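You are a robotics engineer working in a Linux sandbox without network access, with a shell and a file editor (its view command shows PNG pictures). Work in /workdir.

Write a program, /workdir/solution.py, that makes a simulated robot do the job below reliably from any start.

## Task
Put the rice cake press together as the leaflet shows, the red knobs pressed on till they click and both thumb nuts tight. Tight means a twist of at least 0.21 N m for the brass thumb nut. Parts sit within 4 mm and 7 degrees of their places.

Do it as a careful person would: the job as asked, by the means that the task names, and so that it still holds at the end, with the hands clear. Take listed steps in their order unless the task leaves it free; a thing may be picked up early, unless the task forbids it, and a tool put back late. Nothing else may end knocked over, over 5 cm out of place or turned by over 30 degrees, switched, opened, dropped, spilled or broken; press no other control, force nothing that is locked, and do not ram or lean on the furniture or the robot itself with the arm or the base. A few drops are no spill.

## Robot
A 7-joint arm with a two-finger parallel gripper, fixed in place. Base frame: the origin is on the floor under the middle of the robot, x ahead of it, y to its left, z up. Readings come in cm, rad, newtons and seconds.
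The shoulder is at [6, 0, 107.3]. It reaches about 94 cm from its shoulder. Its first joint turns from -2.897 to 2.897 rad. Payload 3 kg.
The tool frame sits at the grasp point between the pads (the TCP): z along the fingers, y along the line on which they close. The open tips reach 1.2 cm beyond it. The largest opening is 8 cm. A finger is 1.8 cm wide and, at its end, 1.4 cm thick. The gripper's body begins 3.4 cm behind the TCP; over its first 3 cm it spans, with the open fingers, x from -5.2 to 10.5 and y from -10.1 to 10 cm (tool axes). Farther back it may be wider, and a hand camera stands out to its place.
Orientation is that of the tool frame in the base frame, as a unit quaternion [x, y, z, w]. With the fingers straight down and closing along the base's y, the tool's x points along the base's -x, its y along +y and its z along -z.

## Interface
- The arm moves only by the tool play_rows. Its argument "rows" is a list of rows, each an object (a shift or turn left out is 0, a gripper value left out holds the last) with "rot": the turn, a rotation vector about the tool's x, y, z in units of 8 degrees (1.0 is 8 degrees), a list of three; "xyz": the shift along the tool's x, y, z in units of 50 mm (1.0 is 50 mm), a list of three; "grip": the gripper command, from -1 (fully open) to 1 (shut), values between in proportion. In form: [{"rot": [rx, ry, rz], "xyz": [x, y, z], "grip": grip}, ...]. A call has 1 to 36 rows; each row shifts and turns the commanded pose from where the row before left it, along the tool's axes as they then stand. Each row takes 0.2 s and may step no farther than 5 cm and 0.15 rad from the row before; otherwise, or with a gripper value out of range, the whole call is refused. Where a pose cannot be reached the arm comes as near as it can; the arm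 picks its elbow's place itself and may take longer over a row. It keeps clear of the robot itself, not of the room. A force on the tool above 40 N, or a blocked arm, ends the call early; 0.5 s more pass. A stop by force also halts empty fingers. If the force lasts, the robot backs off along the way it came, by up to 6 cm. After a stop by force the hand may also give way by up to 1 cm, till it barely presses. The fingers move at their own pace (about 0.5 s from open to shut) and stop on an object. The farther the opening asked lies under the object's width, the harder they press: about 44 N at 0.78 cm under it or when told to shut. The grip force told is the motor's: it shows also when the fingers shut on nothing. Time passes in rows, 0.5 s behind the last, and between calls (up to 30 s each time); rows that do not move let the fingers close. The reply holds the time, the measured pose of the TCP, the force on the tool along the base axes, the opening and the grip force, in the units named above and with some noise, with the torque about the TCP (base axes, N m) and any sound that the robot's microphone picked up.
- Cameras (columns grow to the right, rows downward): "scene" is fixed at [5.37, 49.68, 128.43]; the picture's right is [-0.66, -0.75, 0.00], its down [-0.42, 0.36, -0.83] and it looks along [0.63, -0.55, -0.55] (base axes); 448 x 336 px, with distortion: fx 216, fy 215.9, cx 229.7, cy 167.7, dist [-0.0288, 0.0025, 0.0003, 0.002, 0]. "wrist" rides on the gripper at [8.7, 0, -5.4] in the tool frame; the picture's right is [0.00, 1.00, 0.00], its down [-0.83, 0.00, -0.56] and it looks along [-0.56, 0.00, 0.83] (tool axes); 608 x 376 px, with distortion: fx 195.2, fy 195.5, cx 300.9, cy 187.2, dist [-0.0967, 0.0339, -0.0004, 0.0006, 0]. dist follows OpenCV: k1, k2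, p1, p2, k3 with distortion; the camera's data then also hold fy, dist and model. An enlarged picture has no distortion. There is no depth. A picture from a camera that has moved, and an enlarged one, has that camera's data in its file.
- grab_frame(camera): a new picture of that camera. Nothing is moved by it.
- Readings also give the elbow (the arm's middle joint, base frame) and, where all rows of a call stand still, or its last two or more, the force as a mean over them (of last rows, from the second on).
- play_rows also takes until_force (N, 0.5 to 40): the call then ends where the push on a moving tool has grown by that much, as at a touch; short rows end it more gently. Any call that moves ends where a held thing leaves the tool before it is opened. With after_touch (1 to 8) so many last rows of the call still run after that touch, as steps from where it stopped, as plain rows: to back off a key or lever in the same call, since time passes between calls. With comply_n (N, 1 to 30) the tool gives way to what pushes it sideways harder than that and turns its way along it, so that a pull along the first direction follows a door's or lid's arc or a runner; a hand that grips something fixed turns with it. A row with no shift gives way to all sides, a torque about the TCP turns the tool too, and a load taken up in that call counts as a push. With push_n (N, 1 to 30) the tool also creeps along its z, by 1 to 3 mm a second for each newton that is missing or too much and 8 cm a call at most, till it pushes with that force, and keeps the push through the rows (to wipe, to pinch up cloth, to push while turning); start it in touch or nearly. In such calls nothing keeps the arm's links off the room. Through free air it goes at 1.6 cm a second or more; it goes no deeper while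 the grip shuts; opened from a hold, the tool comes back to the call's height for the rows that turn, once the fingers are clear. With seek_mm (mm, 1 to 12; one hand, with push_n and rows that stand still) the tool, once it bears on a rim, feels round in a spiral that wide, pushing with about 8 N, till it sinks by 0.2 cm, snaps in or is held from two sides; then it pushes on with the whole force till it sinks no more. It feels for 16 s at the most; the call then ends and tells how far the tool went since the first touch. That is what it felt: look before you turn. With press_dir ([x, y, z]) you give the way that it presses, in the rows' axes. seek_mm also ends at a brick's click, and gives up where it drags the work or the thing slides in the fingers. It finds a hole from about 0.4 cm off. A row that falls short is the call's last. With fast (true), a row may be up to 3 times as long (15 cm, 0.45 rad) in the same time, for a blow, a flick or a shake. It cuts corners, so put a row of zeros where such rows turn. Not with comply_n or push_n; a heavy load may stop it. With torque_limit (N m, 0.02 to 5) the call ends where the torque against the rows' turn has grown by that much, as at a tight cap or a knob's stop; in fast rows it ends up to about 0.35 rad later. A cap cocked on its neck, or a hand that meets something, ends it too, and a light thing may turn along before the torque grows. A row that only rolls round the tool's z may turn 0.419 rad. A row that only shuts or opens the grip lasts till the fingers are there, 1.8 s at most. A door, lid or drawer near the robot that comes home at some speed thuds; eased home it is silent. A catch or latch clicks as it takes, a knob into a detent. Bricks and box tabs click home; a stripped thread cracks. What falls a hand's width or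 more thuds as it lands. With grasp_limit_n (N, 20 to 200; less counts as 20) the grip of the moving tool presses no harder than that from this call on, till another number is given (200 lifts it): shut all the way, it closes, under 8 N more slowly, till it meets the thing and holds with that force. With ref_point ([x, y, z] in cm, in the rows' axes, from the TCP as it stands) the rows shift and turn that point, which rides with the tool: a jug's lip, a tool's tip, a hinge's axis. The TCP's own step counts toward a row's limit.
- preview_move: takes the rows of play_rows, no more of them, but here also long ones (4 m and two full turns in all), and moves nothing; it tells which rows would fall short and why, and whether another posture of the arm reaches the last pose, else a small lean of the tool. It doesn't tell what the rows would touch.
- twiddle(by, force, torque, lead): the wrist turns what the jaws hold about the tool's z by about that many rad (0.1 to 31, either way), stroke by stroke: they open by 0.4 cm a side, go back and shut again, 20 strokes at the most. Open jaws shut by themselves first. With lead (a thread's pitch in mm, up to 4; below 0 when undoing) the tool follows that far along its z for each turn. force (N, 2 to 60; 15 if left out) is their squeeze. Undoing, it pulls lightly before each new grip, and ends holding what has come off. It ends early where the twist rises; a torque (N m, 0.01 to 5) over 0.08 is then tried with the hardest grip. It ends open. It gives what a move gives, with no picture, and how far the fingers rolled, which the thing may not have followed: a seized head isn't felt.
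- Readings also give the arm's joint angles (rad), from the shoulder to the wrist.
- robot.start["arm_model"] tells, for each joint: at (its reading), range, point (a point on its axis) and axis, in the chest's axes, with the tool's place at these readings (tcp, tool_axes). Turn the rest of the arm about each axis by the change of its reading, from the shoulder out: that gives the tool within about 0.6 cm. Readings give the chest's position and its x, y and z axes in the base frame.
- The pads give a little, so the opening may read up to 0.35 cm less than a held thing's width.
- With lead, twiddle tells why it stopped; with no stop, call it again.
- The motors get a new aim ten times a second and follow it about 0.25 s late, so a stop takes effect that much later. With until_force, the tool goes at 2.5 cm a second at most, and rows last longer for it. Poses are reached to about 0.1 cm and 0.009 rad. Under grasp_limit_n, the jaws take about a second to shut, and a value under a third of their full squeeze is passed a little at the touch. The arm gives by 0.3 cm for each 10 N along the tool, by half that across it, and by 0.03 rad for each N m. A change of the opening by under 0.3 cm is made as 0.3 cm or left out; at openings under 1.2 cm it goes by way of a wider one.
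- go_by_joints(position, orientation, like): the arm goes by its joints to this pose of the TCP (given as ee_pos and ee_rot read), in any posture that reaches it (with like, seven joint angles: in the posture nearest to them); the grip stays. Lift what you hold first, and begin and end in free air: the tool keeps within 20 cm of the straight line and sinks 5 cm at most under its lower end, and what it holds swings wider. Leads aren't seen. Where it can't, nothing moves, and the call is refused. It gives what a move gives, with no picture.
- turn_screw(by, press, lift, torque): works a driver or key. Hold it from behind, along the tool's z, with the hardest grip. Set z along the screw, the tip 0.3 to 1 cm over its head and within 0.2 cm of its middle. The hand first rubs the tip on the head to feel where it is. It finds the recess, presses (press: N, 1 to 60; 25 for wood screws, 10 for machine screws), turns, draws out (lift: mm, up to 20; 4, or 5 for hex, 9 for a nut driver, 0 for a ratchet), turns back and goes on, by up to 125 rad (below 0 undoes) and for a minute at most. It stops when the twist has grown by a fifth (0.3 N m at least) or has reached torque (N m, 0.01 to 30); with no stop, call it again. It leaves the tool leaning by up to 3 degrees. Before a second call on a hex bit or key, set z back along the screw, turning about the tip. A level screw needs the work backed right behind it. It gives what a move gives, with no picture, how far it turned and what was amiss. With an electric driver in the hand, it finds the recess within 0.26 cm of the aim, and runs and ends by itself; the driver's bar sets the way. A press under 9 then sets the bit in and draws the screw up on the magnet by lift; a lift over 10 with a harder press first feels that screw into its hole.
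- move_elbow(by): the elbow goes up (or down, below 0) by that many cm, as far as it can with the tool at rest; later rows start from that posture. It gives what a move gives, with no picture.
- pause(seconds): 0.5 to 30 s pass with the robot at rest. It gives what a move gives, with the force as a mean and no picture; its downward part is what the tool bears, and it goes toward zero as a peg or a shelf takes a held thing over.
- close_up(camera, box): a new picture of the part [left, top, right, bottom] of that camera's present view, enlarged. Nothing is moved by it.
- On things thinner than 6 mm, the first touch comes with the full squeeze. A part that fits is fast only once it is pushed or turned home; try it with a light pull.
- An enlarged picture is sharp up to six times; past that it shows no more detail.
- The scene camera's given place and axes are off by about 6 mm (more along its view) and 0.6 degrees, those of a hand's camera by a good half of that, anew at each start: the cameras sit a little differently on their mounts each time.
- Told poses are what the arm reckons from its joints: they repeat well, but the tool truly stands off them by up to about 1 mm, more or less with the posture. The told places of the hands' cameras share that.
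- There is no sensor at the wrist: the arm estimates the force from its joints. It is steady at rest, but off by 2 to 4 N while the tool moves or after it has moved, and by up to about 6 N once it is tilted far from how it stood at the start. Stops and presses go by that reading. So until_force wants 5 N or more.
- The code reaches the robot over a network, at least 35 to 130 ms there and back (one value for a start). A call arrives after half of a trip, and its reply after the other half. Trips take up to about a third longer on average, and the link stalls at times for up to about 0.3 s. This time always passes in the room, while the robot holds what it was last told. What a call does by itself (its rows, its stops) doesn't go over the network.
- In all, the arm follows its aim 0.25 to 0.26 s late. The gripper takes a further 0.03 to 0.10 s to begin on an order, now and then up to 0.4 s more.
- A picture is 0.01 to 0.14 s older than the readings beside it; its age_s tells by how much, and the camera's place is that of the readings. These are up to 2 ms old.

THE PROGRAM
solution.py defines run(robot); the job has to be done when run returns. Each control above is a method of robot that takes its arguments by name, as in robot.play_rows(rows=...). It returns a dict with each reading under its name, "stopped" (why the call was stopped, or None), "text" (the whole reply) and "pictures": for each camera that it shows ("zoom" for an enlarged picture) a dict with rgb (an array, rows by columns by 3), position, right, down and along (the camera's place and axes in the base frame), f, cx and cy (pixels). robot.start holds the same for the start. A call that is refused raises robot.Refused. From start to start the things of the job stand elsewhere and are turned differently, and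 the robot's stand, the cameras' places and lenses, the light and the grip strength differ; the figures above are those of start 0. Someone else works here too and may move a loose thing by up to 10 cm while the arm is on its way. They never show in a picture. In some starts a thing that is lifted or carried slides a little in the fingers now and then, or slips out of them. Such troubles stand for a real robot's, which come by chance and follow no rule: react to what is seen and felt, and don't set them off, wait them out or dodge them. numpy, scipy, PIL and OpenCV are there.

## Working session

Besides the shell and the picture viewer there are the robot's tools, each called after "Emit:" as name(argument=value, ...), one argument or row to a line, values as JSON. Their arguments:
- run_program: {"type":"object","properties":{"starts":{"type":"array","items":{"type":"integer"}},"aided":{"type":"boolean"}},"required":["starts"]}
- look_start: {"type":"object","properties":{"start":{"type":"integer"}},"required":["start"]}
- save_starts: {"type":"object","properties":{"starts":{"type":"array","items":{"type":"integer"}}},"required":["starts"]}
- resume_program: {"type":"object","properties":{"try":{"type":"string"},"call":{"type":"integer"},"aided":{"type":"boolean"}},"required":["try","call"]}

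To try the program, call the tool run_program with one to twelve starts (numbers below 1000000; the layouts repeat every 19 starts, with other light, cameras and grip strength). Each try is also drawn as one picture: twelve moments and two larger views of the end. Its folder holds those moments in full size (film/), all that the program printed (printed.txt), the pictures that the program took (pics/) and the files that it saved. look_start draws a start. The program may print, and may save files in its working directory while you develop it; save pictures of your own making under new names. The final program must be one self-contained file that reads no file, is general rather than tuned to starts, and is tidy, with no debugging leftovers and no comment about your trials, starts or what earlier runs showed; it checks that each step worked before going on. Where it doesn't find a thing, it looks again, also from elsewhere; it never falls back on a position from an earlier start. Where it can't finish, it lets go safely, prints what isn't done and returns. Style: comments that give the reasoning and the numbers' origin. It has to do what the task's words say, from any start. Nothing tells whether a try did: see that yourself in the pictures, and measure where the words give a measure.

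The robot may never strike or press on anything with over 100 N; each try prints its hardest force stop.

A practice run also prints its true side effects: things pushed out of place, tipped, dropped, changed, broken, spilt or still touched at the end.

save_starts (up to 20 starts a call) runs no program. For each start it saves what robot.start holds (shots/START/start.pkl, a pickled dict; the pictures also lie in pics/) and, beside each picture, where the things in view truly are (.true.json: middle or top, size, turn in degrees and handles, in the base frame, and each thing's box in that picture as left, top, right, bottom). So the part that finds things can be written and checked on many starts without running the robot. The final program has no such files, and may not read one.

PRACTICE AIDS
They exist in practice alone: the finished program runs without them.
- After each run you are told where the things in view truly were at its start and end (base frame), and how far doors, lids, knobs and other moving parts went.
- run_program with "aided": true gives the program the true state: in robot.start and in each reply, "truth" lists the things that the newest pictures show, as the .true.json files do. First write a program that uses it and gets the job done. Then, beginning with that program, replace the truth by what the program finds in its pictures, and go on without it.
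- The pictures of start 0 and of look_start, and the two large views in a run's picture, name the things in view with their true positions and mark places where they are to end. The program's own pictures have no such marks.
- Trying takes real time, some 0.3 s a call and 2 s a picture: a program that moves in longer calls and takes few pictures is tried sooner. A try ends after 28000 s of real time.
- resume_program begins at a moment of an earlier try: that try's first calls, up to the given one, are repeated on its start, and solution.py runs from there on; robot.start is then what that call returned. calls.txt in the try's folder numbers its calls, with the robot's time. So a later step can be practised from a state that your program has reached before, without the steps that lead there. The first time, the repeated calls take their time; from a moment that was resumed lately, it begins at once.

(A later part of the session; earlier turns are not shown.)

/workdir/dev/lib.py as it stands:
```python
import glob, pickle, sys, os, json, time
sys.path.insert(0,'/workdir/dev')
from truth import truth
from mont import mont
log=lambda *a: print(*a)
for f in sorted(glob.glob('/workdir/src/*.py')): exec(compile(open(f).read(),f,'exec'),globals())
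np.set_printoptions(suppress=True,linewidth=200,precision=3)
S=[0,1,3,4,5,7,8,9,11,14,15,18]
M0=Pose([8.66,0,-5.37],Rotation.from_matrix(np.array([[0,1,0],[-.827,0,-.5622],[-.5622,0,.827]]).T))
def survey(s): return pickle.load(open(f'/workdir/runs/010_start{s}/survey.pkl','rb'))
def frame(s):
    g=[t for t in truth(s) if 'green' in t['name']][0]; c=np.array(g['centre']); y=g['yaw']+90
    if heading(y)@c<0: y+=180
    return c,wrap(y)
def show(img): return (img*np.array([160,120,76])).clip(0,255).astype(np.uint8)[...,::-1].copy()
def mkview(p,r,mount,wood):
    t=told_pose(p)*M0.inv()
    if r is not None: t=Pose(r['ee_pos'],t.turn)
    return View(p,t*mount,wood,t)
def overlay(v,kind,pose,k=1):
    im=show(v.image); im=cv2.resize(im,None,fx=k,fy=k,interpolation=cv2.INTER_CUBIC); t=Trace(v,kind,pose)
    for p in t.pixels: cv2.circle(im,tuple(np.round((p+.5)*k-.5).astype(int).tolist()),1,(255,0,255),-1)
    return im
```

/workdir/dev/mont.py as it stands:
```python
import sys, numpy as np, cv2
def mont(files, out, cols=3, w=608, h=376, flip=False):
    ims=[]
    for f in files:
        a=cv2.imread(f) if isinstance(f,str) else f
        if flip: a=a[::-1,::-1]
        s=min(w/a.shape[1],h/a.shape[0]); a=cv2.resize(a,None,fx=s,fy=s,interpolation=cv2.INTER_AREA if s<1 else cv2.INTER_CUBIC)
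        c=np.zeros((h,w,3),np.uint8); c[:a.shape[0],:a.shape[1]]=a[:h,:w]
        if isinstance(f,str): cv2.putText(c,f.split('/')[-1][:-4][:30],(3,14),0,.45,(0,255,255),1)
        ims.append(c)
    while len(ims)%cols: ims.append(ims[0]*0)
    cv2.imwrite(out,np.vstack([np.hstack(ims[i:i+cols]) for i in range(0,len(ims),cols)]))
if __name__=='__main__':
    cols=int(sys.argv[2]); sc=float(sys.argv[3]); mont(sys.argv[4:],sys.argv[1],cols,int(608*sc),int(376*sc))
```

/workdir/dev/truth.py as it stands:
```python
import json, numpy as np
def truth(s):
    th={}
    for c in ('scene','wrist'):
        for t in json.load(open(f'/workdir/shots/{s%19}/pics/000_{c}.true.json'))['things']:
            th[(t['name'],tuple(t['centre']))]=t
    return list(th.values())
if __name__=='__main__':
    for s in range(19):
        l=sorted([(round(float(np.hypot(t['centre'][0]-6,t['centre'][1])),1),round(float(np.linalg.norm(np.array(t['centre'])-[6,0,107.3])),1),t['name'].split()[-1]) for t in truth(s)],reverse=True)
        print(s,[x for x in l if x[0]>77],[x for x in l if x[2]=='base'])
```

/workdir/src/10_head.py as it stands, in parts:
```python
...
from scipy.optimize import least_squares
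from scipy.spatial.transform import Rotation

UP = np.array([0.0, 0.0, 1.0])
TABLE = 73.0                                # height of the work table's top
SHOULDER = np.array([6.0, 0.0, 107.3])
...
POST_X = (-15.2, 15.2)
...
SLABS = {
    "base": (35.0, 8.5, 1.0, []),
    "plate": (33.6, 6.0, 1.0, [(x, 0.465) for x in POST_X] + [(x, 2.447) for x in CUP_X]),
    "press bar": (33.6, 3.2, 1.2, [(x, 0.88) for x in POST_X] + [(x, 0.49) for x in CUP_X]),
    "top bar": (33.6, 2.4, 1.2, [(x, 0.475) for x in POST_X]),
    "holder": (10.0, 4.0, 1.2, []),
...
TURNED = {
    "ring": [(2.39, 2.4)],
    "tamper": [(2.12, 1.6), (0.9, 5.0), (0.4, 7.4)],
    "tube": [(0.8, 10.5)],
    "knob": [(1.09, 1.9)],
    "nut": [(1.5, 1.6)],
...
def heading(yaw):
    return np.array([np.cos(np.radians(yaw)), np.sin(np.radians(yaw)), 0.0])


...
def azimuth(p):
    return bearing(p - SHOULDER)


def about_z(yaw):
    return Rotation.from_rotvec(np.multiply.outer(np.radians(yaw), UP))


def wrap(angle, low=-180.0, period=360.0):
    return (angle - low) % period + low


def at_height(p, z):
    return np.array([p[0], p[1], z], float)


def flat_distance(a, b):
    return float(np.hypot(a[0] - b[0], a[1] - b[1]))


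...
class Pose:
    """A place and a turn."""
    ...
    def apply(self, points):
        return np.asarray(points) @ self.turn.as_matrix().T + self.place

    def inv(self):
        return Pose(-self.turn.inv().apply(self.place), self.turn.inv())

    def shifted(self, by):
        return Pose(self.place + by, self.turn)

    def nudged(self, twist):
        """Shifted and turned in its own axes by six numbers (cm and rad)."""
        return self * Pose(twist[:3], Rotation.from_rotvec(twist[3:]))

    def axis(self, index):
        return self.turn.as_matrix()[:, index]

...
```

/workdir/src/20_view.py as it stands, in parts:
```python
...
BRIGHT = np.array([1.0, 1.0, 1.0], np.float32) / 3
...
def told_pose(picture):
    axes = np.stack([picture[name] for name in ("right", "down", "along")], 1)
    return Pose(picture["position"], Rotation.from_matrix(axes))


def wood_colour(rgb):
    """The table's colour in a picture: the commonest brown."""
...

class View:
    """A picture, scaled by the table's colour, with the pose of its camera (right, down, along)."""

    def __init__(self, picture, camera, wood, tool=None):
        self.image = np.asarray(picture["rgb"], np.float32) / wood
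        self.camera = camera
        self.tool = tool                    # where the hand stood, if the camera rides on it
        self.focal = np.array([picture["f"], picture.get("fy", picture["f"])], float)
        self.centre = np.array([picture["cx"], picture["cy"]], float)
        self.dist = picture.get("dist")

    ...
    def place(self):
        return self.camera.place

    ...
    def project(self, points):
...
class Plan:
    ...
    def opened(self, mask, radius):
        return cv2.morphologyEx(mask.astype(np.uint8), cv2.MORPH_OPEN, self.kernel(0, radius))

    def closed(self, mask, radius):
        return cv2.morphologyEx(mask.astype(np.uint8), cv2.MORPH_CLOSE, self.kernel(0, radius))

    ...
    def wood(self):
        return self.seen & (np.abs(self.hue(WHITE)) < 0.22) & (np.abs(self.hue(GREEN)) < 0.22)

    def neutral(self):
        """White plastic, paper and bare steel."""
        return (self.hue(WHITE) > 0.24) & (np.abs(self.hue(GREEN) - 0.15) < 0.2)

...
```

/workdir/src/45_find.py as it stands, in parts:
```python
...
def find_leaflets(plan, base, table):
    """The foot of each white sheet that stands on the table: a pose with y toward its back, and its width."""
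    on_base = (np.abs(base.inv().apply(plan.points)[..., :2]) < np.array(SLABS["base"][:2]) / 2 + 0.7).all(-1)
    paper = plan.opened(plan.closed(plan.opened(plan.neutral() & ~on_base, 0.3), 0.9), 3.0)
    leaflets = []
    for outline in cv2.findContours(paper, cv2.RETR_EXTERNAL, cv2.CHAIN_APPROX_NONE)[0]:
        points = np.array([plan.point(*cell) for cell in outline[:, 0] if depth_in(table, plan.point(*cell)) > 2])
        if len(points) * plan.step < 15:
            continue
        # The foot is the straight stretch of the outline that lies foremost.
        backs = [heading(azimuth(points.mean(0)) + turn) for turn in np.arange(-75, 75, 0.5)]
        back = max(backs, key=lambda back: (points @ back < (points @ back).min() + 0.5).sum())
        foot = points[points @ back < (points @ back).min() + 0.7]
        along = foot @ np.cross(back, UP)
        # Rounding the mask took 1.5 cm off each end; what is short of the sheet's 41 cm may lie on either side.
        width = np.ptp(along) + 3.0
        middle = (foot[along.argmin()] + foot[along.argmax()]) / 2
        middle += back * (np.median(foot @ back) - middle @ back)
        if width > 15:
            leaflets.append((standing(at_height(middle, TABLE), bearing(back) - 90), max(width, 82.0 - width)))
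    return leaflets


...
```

View /workdir/v/a.png

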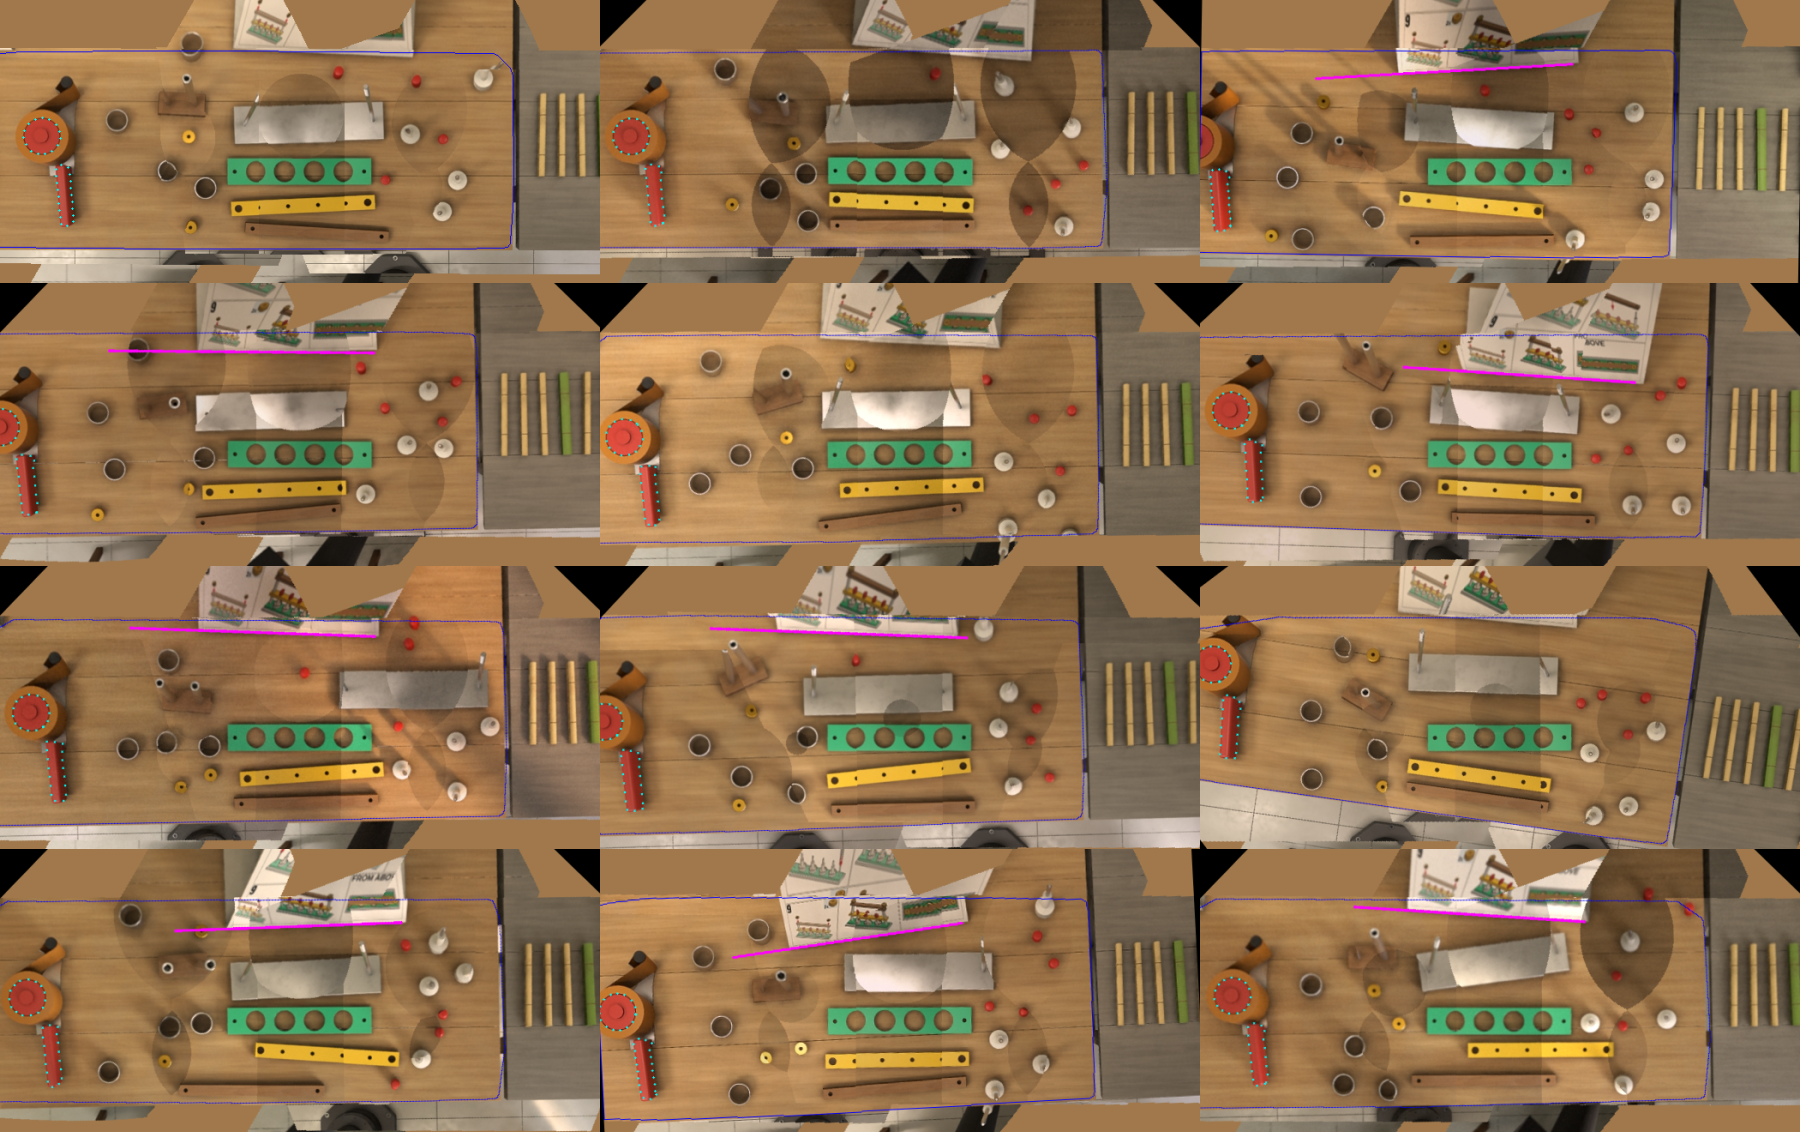

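```bash
cd /workdir && python3 - <<'E'
s=open('src/45_find.py').read()
s=s.replace("paper = plan.opened(plan.closed(plan.opened(plan.neutral() & ~on_base, 0.3), 0.9), 3.0)",
"printed = plan.seen & ~plan.wood() & ~on_base & (plan.around(plan.neutral(), 0, 4.0) > 0.2)\n    paper = plan.opened(plan.closed(plan.opened(printed, 0.3), 0.6), 3.5)")
s=s.replace("took 1.5 cm off each end","took 2 cm off each end").replace("np.ptp(along) + 3.0","np.ptp(along) + 4.0")
open('src/45_find.py','w').write(s)
s=open('src/20_view.py').read()
s=s.replace('''        self.image = np.asarray(picture["rgb"], np.float32) / wood
''','''        self.image = np.asarray(picture["rgb"], np.float32) / wood
        self.image /= exposure(self.image)
''').replace('''class View:''','''def exposure(image):
    """How bright the table comes out in this picture, since the camera sets its own exposure."""
    px = image[::4, ::4].reshape(-1, 3)
    bright = px @ BRIGHT
    table = np.ptp(px, axis=1) < 0.12 * bright
    return float(np.clip(np.percentile(bright[table], 60), 0.6, 1.4)) if table.mean() > 0.1 else 1.0


class View:''')
open('src/20_view.py','w').write(s)
E
cat > src/50_room.py <<'E'


# ---------------------------------------------------------------- room for the hand

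# Boxes round the hand in the tool frame, as two corners; the fingers are added by their opening.
HAND = [((-2.35, -10.1, -5.5), (2.35, 10.1, -3.4)),     # the body, which widens toward the wrist
        ((-2.8, -10.2, -7.5), (2.8, 10.2, -5.5)),
        ((-3.2, -10.4, -12.6), (3.2, 10.4, -7.5)),
        ((-5.2, -1.8, -8.5), (0.0, 1.8, -3.4)),         # a plug's housing
        ((0.0, -2.1, -10.0), (11.0, 2.1, -3.9)),        # the camera on its stalk
        ((-2.5, -9.0, -19.0), (2.5, 9.0, -12.0))]       # the handle on the last link
LAST_LINK = (4.5, -10.2)                    # its radius, and where along the tool it begins
WRIST = (20.7, 8.8)                         # the wrist lies so far behind the TCP and beside the tool's axis
ARM_SPAN = (25.0, 71.5)                     # how near and how far from the shoulder the wrist can be
# The last joint allows -119 to 209 degrees between the hand's yaw and its azimuth; near those
# ends the elbow swings out.
TWIST = (-100.0, 190.0)
LEAFLET_LEAN, LEAFLET_TOP = 20.0, 100.0
CORNERS = np.array(list(itertools.product((0, 1), repeat=3)))


def twist(pose):
    return wrap(pose.yaw - azimuth(pose.place), -135.0)


def wrist_of(places, fingers):
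    """Where the wrist is for these TCP places and directions of the fingers."""
    behind = places - WRIST[0] * fingers
    inward = SHOULDER - behind
    inward = inward - (inward * fingers).sum(-1, keepdims=True) * fingers
    return behind + WRIST[1] * inward / np.linalg.norm(inward, axis=-1, keepdims=True)


def span(pose):
    return float(np.linalg.norm(wrist_of(pose.place, pose.axis(2)) - SHOULDER))


def within_reach(pose, spare=0.0):
    """The pose, drawn toward the robot as far as the arm needs."""
    for _ in range(60):
        if span(pose) <= ARM_SPAN[1] - spare:
            break
        pose = pose.shifted(-0.5 * heading(azimuth(pose.place)))
    return pose


def finger_boxes(opening):
    """A finger is 1.4 cm thick at its end and about 2.6 cm at its root."""
    return [((-x, side * opening / 2, z0), (x, side * (opening / 2 + thick), z1))
            for side in (-1, 1) for x, thick, z0, z1 in ((0.95, 1.4, -1.0, 1.2), (1.1, 2.6, -3.4, -1.0))]


def shell(kind):
    """Points on the outside of a part, close enough that no finger fits between them."""
    if kind in TURNED:
        lows = [0.0] + [top for _, top in TURNED[kind]]
        return np.array([radius * heading(angle) + z * UP for (radius, top), low in zip(TURNED[kind], lows)
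                         for z in np.linspace(top, low, int(top - low) + 1)
                         for angle in np.linspace(0, 360, max(6, int(9 * radius)), endpoint=False)])
    length, width, top, _ = SLABS[kind]
    points = [[x, y, top] for x in np.linspace(-length / 2, length / 2, int(length) + 1)
              for y in np.linspace(-width / 2, width / 2, int(width / 1.5) + 1)]
    return np.vstack([points] + [shell("post") + [x, 0, 0] for x in POST_X if kind == "base"])


SHELLS = {kind: shell(kind) for kind in [*SLABS, *TURNED]}


class Thing:
    """A part, where it was last seen."""

    def __init__(self, kind, pose, score=1.0):
        self.kind, self.pose, self.score = kind, pose, score
        self.fitted = kind == "base"

    def points(self):
        return self.pose.apply(SHELLS[self.kind])


class Room:
    """What stands on the table. All of it rises from the table, so a hand that is clear of it at
    some pose is also clear on the way straight down to that pose."""

    def __init__(self):
        self.things = []
        self.leaflets = []
        self.clutter = np.zeros((0, 3))
        self.table = None

    def loose(self, kind):
        return [thing for thing in self.things if thing.kind == kind and not thing.fitted]

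    def points(self, without=()):
        sets = [thing.points() for thing in self.things if thing not in without] + [self.clutter]
        slope = np.tan(np.radians(LEAFLET_LEAN))
        rise = LEAFLET_TOP - TABLE
        for foot, width in self.leaflets:
            sets += [foot.apply(np.linspace([x, 0, 0], [x, slope * rise, rise], 30)) for x in (-width / 2, width / 2)]
            sets.append(foot.apply(np.linspace([-width / 2, slope * rise, rise], [width / 2, slope * rise, rise], 42)))
        return np.vstack(sets)

    def leaflet_gap(self, points):
        """The distance of points from the leaflets, each a wedge with its prop behind it."""
        gap = np.full(points.shape[:-1], np.inf)
        lean = np.radians(LEAFLET_LEAN)
        for foot, width in self.leaflets:
            x, y, z = np.moveaxis(foot.inv().apply(points), -1, 0)
            faces = [z * np.sin(lean) - y * np.cos(lean), np.abs(x) - width / 2, z + TABLE - LEAFLET_TOP, y - 20.0]
            gap = np.minimum(gap, np.max(faces, axis=0))
        return gap

    def gaps(self, poses, boxes, without=(), arm=True):
        """For each pose of the tool, the least distance (up to 5 cm) of its boxes from the room.

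        With `arm`, the arm's last links count too, and so does the table.
        """
        places = np.array([pose.place for pose in poses])
        turns = np.array([pose.turn.as_matrix() for pose in poses])
        boxes = np.sort(np.array(boxes, float), axis=1)
        corners = boxes[:, CORNERS, np.arange(3)].reshape(-1, 3) @ turns.transpose(0, 2, 1) + places[:, None]
        gap = np.minimum(self.leaflet_gap(corners).min(1), 5.0)
        points = self.points(without)
        if arm:
            gap = np.minimum(gap, corners[..., 2].min(1) - TABLE)
            # The wrist and the forearm, as balls of 6.5 cm on the way to the shoulder.
            wrist = wrist_of(places, turns[..., 2])
            back = (SHOULDER - wrist) / np.linalg.norm(SHOULDER - wrist, axis=1, keepdims=True)
            for ball in (places - WRIST[0] * turns[..., 2], wrist, wrist + 7 * back, wrist + 14 * back):
                if len(points):
                    gap = np.minimum(gap, cKDTree(points).query(ball)[0] - 6.5)
                gap = np.minimum(gap, self.leaflet_gap(ball) - 6.5)
        low, high = corners.min((0, 1)) - 5.0, corners.max((0, 1)) + 5.0
        points = points[((points > low) & (points < high)).all(1)]
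        if not len(points):
            return gap
        local = ((points - places[:, None]) @ turns).astype(np.float32).transpose(2, 0, 1).copy()
        for first, last in boxes.astype(np.float32):
            out = [np.maximum(np.maximum(first[i] - local[i], local[i] - last[i]), 0) for i in range(3)]
            gap = np.minimum(gap, np.sqrt((out[0] ** 2 + out[1] ** 2 + out[2] ** 2).min(1)))
        if arm:
            beside = np.maximum(np.hypot(local[0], local[1]) - LAST_LINK[0], 0)
            gap = np.minimum(gap, np.hypot(beside, np.maximum(local[2] - LAST_LINK[1], 0)).min(1))
        return gap

    def hides(self, place, eye):
        """Whether the leaflet or the press stands in the line of sight from `eye` to `place`."""
        sight = np.linspace(place, eye, 80)
        press = [thing.points() for thing in self.things if thing.fitted]
        return self.leaflet_gap(sight).min() < 0 or bool(press and cKDTree(np.vstack(press)).query(sight)[0].min() < 0.9)
E
sed -i 's/^from scipy.spatial.transform import Rotation/from scipy.spatial import cKDTree\nfrom scipy.spatial.transform import Rotation/' src/10_head.py
cat > src/60_arm.py <<'E'


# ---------------------------------------------------------------- the arm and its camera

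class Trouble(Exception):
    """A step did not go as planned; it can be tried again after a new look."""


class Dropped(Trouble):
    """The part has left the fingers."""


def line(start, goal, step, least=1):
    """Poses on the straight way from one pose to another, a row apart."""
    turn = (start.turn.inv() * goal.turn).as_rotvec()
    count = max(least, int(np.ceil(max(np.linalg.norm(goal.place - start.place) / step, np.linalg.norm(turn) / 0.12))))
    return [Pose(start.place + f * (goal.place - start.place), start.turn * Rotation.from_rotvec(f * turn))
            for f in np.arange(1, count + 1) / count]


def swing(start, goal):
    """Poses on a way round the shoulder, on which the last joint stays within its range."""
    ends = np.array([[azimuth(p.place), flat_distance(p.place, SHOULDER), p.place[2], twist(p)] for p in (start, goal)])
    leans = [about_z(-p.yaw) * p.turn for p in (start, goal)]
    lean = (leans[0].inv() * leans[1]).as_rotvec()
    change = ends[1] - ends[0]
    length = np.linalg.norm([np.radians(change[0]) * ends[:, 1].max(), change[1], change[2]])
    count = max(1, int(np.ceil(max(length / 3.5, (np.radians(abs(change[0] + change[3])) + np.linalg.norm(lean)) / 0.13))))
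    poses = []
    for f in np.arange(count + 1) / count:
        around, out, z, twisted = ends[0] + f * change
        poses.append(Pose(at_height(SHOULDER + out * heading(around), z),
                          about_z(around + twisted) * leans[0] * Rotation.from_rotvec(f * lean)))
    return poses


class Arm:
    """Moves the tool. Each move is reckoned from the pose last read, so no error adds up."""

    def __init__(self, robot, room):
        self.robot, self.room = robot, room
        self.load = None                    # the thing in the fingers
        self.hold = None                    # its pose in the tool frame
        self.read(robot.start)

    def read(self, reply):
        self.reply = reply
        self.pose = Pose(reply["ee_pos"], Rotation.from_quat(reply["ee_rot"]))
        self.opening = float(reply["grip_width"])
        log_reply(reply)  #dbg
        return reply["stopped"]

    def follow(self, poses, rest=0, opening=None, **options):
        """Goes through the poses, a row each, and rests; returns why it was stopped, or None."""
        rows, last = [], self.pose
        for goal in poses + [poses[-1] if poses else last] * rest:
            for pose in line(last, goal, 4.8):
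                step = last.inv() * pose
                rows.append({"xyz": (step.place / 5).tolist(), "rot": (step.turn.as_rotvec(degrees=True) / 8).tolist()})
                last = pose
        if opening is not None:
            rows[0]["grip"] = float(np.clip(1 - opening / 4, -1, 1))
        for first in range(0, len(rows), 36):
            stopped = self.read(self.robot.play_rows(rows=rows[first:first + 36], **options))
            if stopped:
                return stopped
        return None

    def grip(self, opening):
        self.follow([], rest=3, opening=opening)

    def check(self, stopped):
        """Raises if the load is gone or a free move was stopped."""
        if self.load is not None and self.opening < GRIPS[self.load.kind][0] - 0.5:
            raise Dropped(f"the {self.load.kind} slipped out")
        if stopped:
            raise Trouble(f"a move was stopped: {stopped}")

    def move(self, goal, step=3.0, rest=0, **options):
        self.check(self.follow(line(self.pose, goal, step), rest, **options))

    def rise(self, by, step=1.0):
        self.move(self.pose.shifted(by * UP), step)

    def gaps(self, poses, opening=None, without=()):
        """The room left round the hand, its fingers and its load at these poses."""
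        boxes = finger_boxes(self.opening if opening is None else opening)
        if self.load is not None:
            points = self.hold.apply(SHELLS[self.load.kind])
            boxes.append((points.min(0), points.max(0)))
        without = [self.load, *without]
        return np.minimum(self.room.gaps(poses, HAND, without), self.room.gaps(poses, boxes, without, arm=False))

    def travel(self, goal, rest=0, opening=None):
        """Goes up, across and down, no higher than it takes to pass everything by 1.5 cm.

        Keeping low spares a part a long fall if it slips.
        """
        way = swing(self.pose, goal)
        widest = max(self.opening, opening or 0.0)
        # Where the way begins or ends close to something, it need not keep farther off than that.
        spare = np.clip(self.gaps([self.pose, goal], widest).min() - 0.1, 0.3, 1.5) if len(way) < 4 else 1.5
        floor = min(self.pose.place[2], goal.place[2])
        while True:
            across = [within_reach(Pose(at_height(p.place, max(p.place[2], floor)), p.turn)) for p in way]
            if floor > LEAFLET_TOP + 12 or self.gaps(across, widest).min() > spare:
                break
            floor += 1.5
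        ends = [line(a, b, 3.0) if np.linalg.norm(a.place - b.place) > 0.01 else []
                for a, b in ((self.pose, across[0]), (across[-1], goal))]
        # A row of rest at each corner keeps the arm from cutting it.
        poses = ends[0] + ends[0][-1:] + across[1:] + across[-1:] * bool(ends[1]) + ends[1]
        log("travel", goal.place, round(twist(goal)), "floor", round(floor, 1), len(poses))  #dbg
        self.check(self.follow(poses, rest, opening))
        if np.linalg.norm(self.pose.place - goal.place) > 0.6:
            self.move(goal, 1.5, rest)
        if np.linalg.norm(self.pose.place - goal.place) > 0.6:
            raise Trouble("the arm cannot get there")

    def settle(self, goal, probes=((0.0, 0.0, 0.0),), within=0.03):
        """Creeps to a pose until the `probes` (tool frame) lie `within` their places, seen from above.

        The joints stick and then jump by some 0.5 mm, so this takes a few tries.
        """
        for attempt in range(12):
            miss = np.linalg.norm((self.pose.apply(probes) - goal.apply(probes))[:, :2], axis=1).max()
            if miss < within * (1 + attempt / 10) and abs(self.pose.place[2] - goal.place[2]) < 0.12:
                break
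            share = 1.0 if miss > 0.15 else 0.6
            step = self.pose.inv() * goal
            self.move(self.pose.nudged(share * np.append(step.place, step.turn.as_rotvec())), rest=1)
        log("settled", attempt, round(miss, 3))  #dbg

    def lower(self, z, step=0.1, force=7.0):
        """Goes straight down until the TCP is at `z` or meets something; returns what is left of the way."""
        if self.pose.place[2] > z:
            self.follow(line(self.pose, Pose(at_height(self.pose.place, z), self.pose.turn), step), until_force=force)
            self.check(None)
        return self.pose.place[2] - z


class Eye:
    """The hand camera. The arm has to be at rest for a picture, which is up to 0.14 s old."""

    # as told: it looks at the fingers at 34.2 degrees
    TOLD = Pose([8.66, 0.0, -5.37], Rotation.from_euler("zy", [90.0, -34.2], degrees=True))

    def __init__(self, robot, arm):
        self.robot, self.arm = robot, arm
        self.lens = robot.start["pictures"]["wrist"]
        self.mount = self.TOLD
        self.wood = wood_colour(self.lens["rgb"])

    def view(self, picture):
        # The picture gives the hand's turn more finely than the readings do.
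        tool = Pose(self.arm.pose.place, (told_pose(picture) * self.TOLD.inv()).turn)
        return View(picture, tool * self.mount, self.wood, tool)

    def part(self, box):
        return self.view(self.robot.close_up(camera="wrist", box=[float(b) for b in box])["pictures"]["zoom"])

    def whole(self):
        return self.view(self.robot.grab_frame(camera="wrist")["pictures"]["wrist"])

    def on(self, points, margin=1.0):
        """An enlarged picture that holds these points with a margin, as far as the camera sees them."""
        lens = View(self.lens, self.arm.pose * self.mount, self.wood)
        points = (np.reshape(points, (-1, 1, 3)) + margin * np.vstack([np.eye(3), -np.eye(3)])).reshape(-1, 3)
        size = np.array(lens.image.shape[1::-1], float)
        pixels = np.clip(lens.project(points), 0, size)
        half = size / 2 * np.clip((np.ptp(pixels, axis=0) / size).max(), 1 / 6, 0.75)
        middle = np.clip((pixels.min(0) + pixels.max(0)) / 2, half, size - half)
        return self.part([*(middle - half), *(middle + half)])

    def above(self, place, turn, height):
        """The tool's pose that puts the camera `height` over a place."""
        return Pose(place + height * UP - turn.apply(self.mount.place), turn)
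E
cd dev; python3 -c "
from lib import *
print(Eye.TOLD.turn.as_matrix(), (M0.turn.inv()*Eye.TOLD.turn).as_rotvec())"
```

```text
[[ 0.    -0.827 -0.562]
 [ 1.     0.     0.   ]
 [ 0.    -0.562  0.827]] [ 0.  0. -0.]
```

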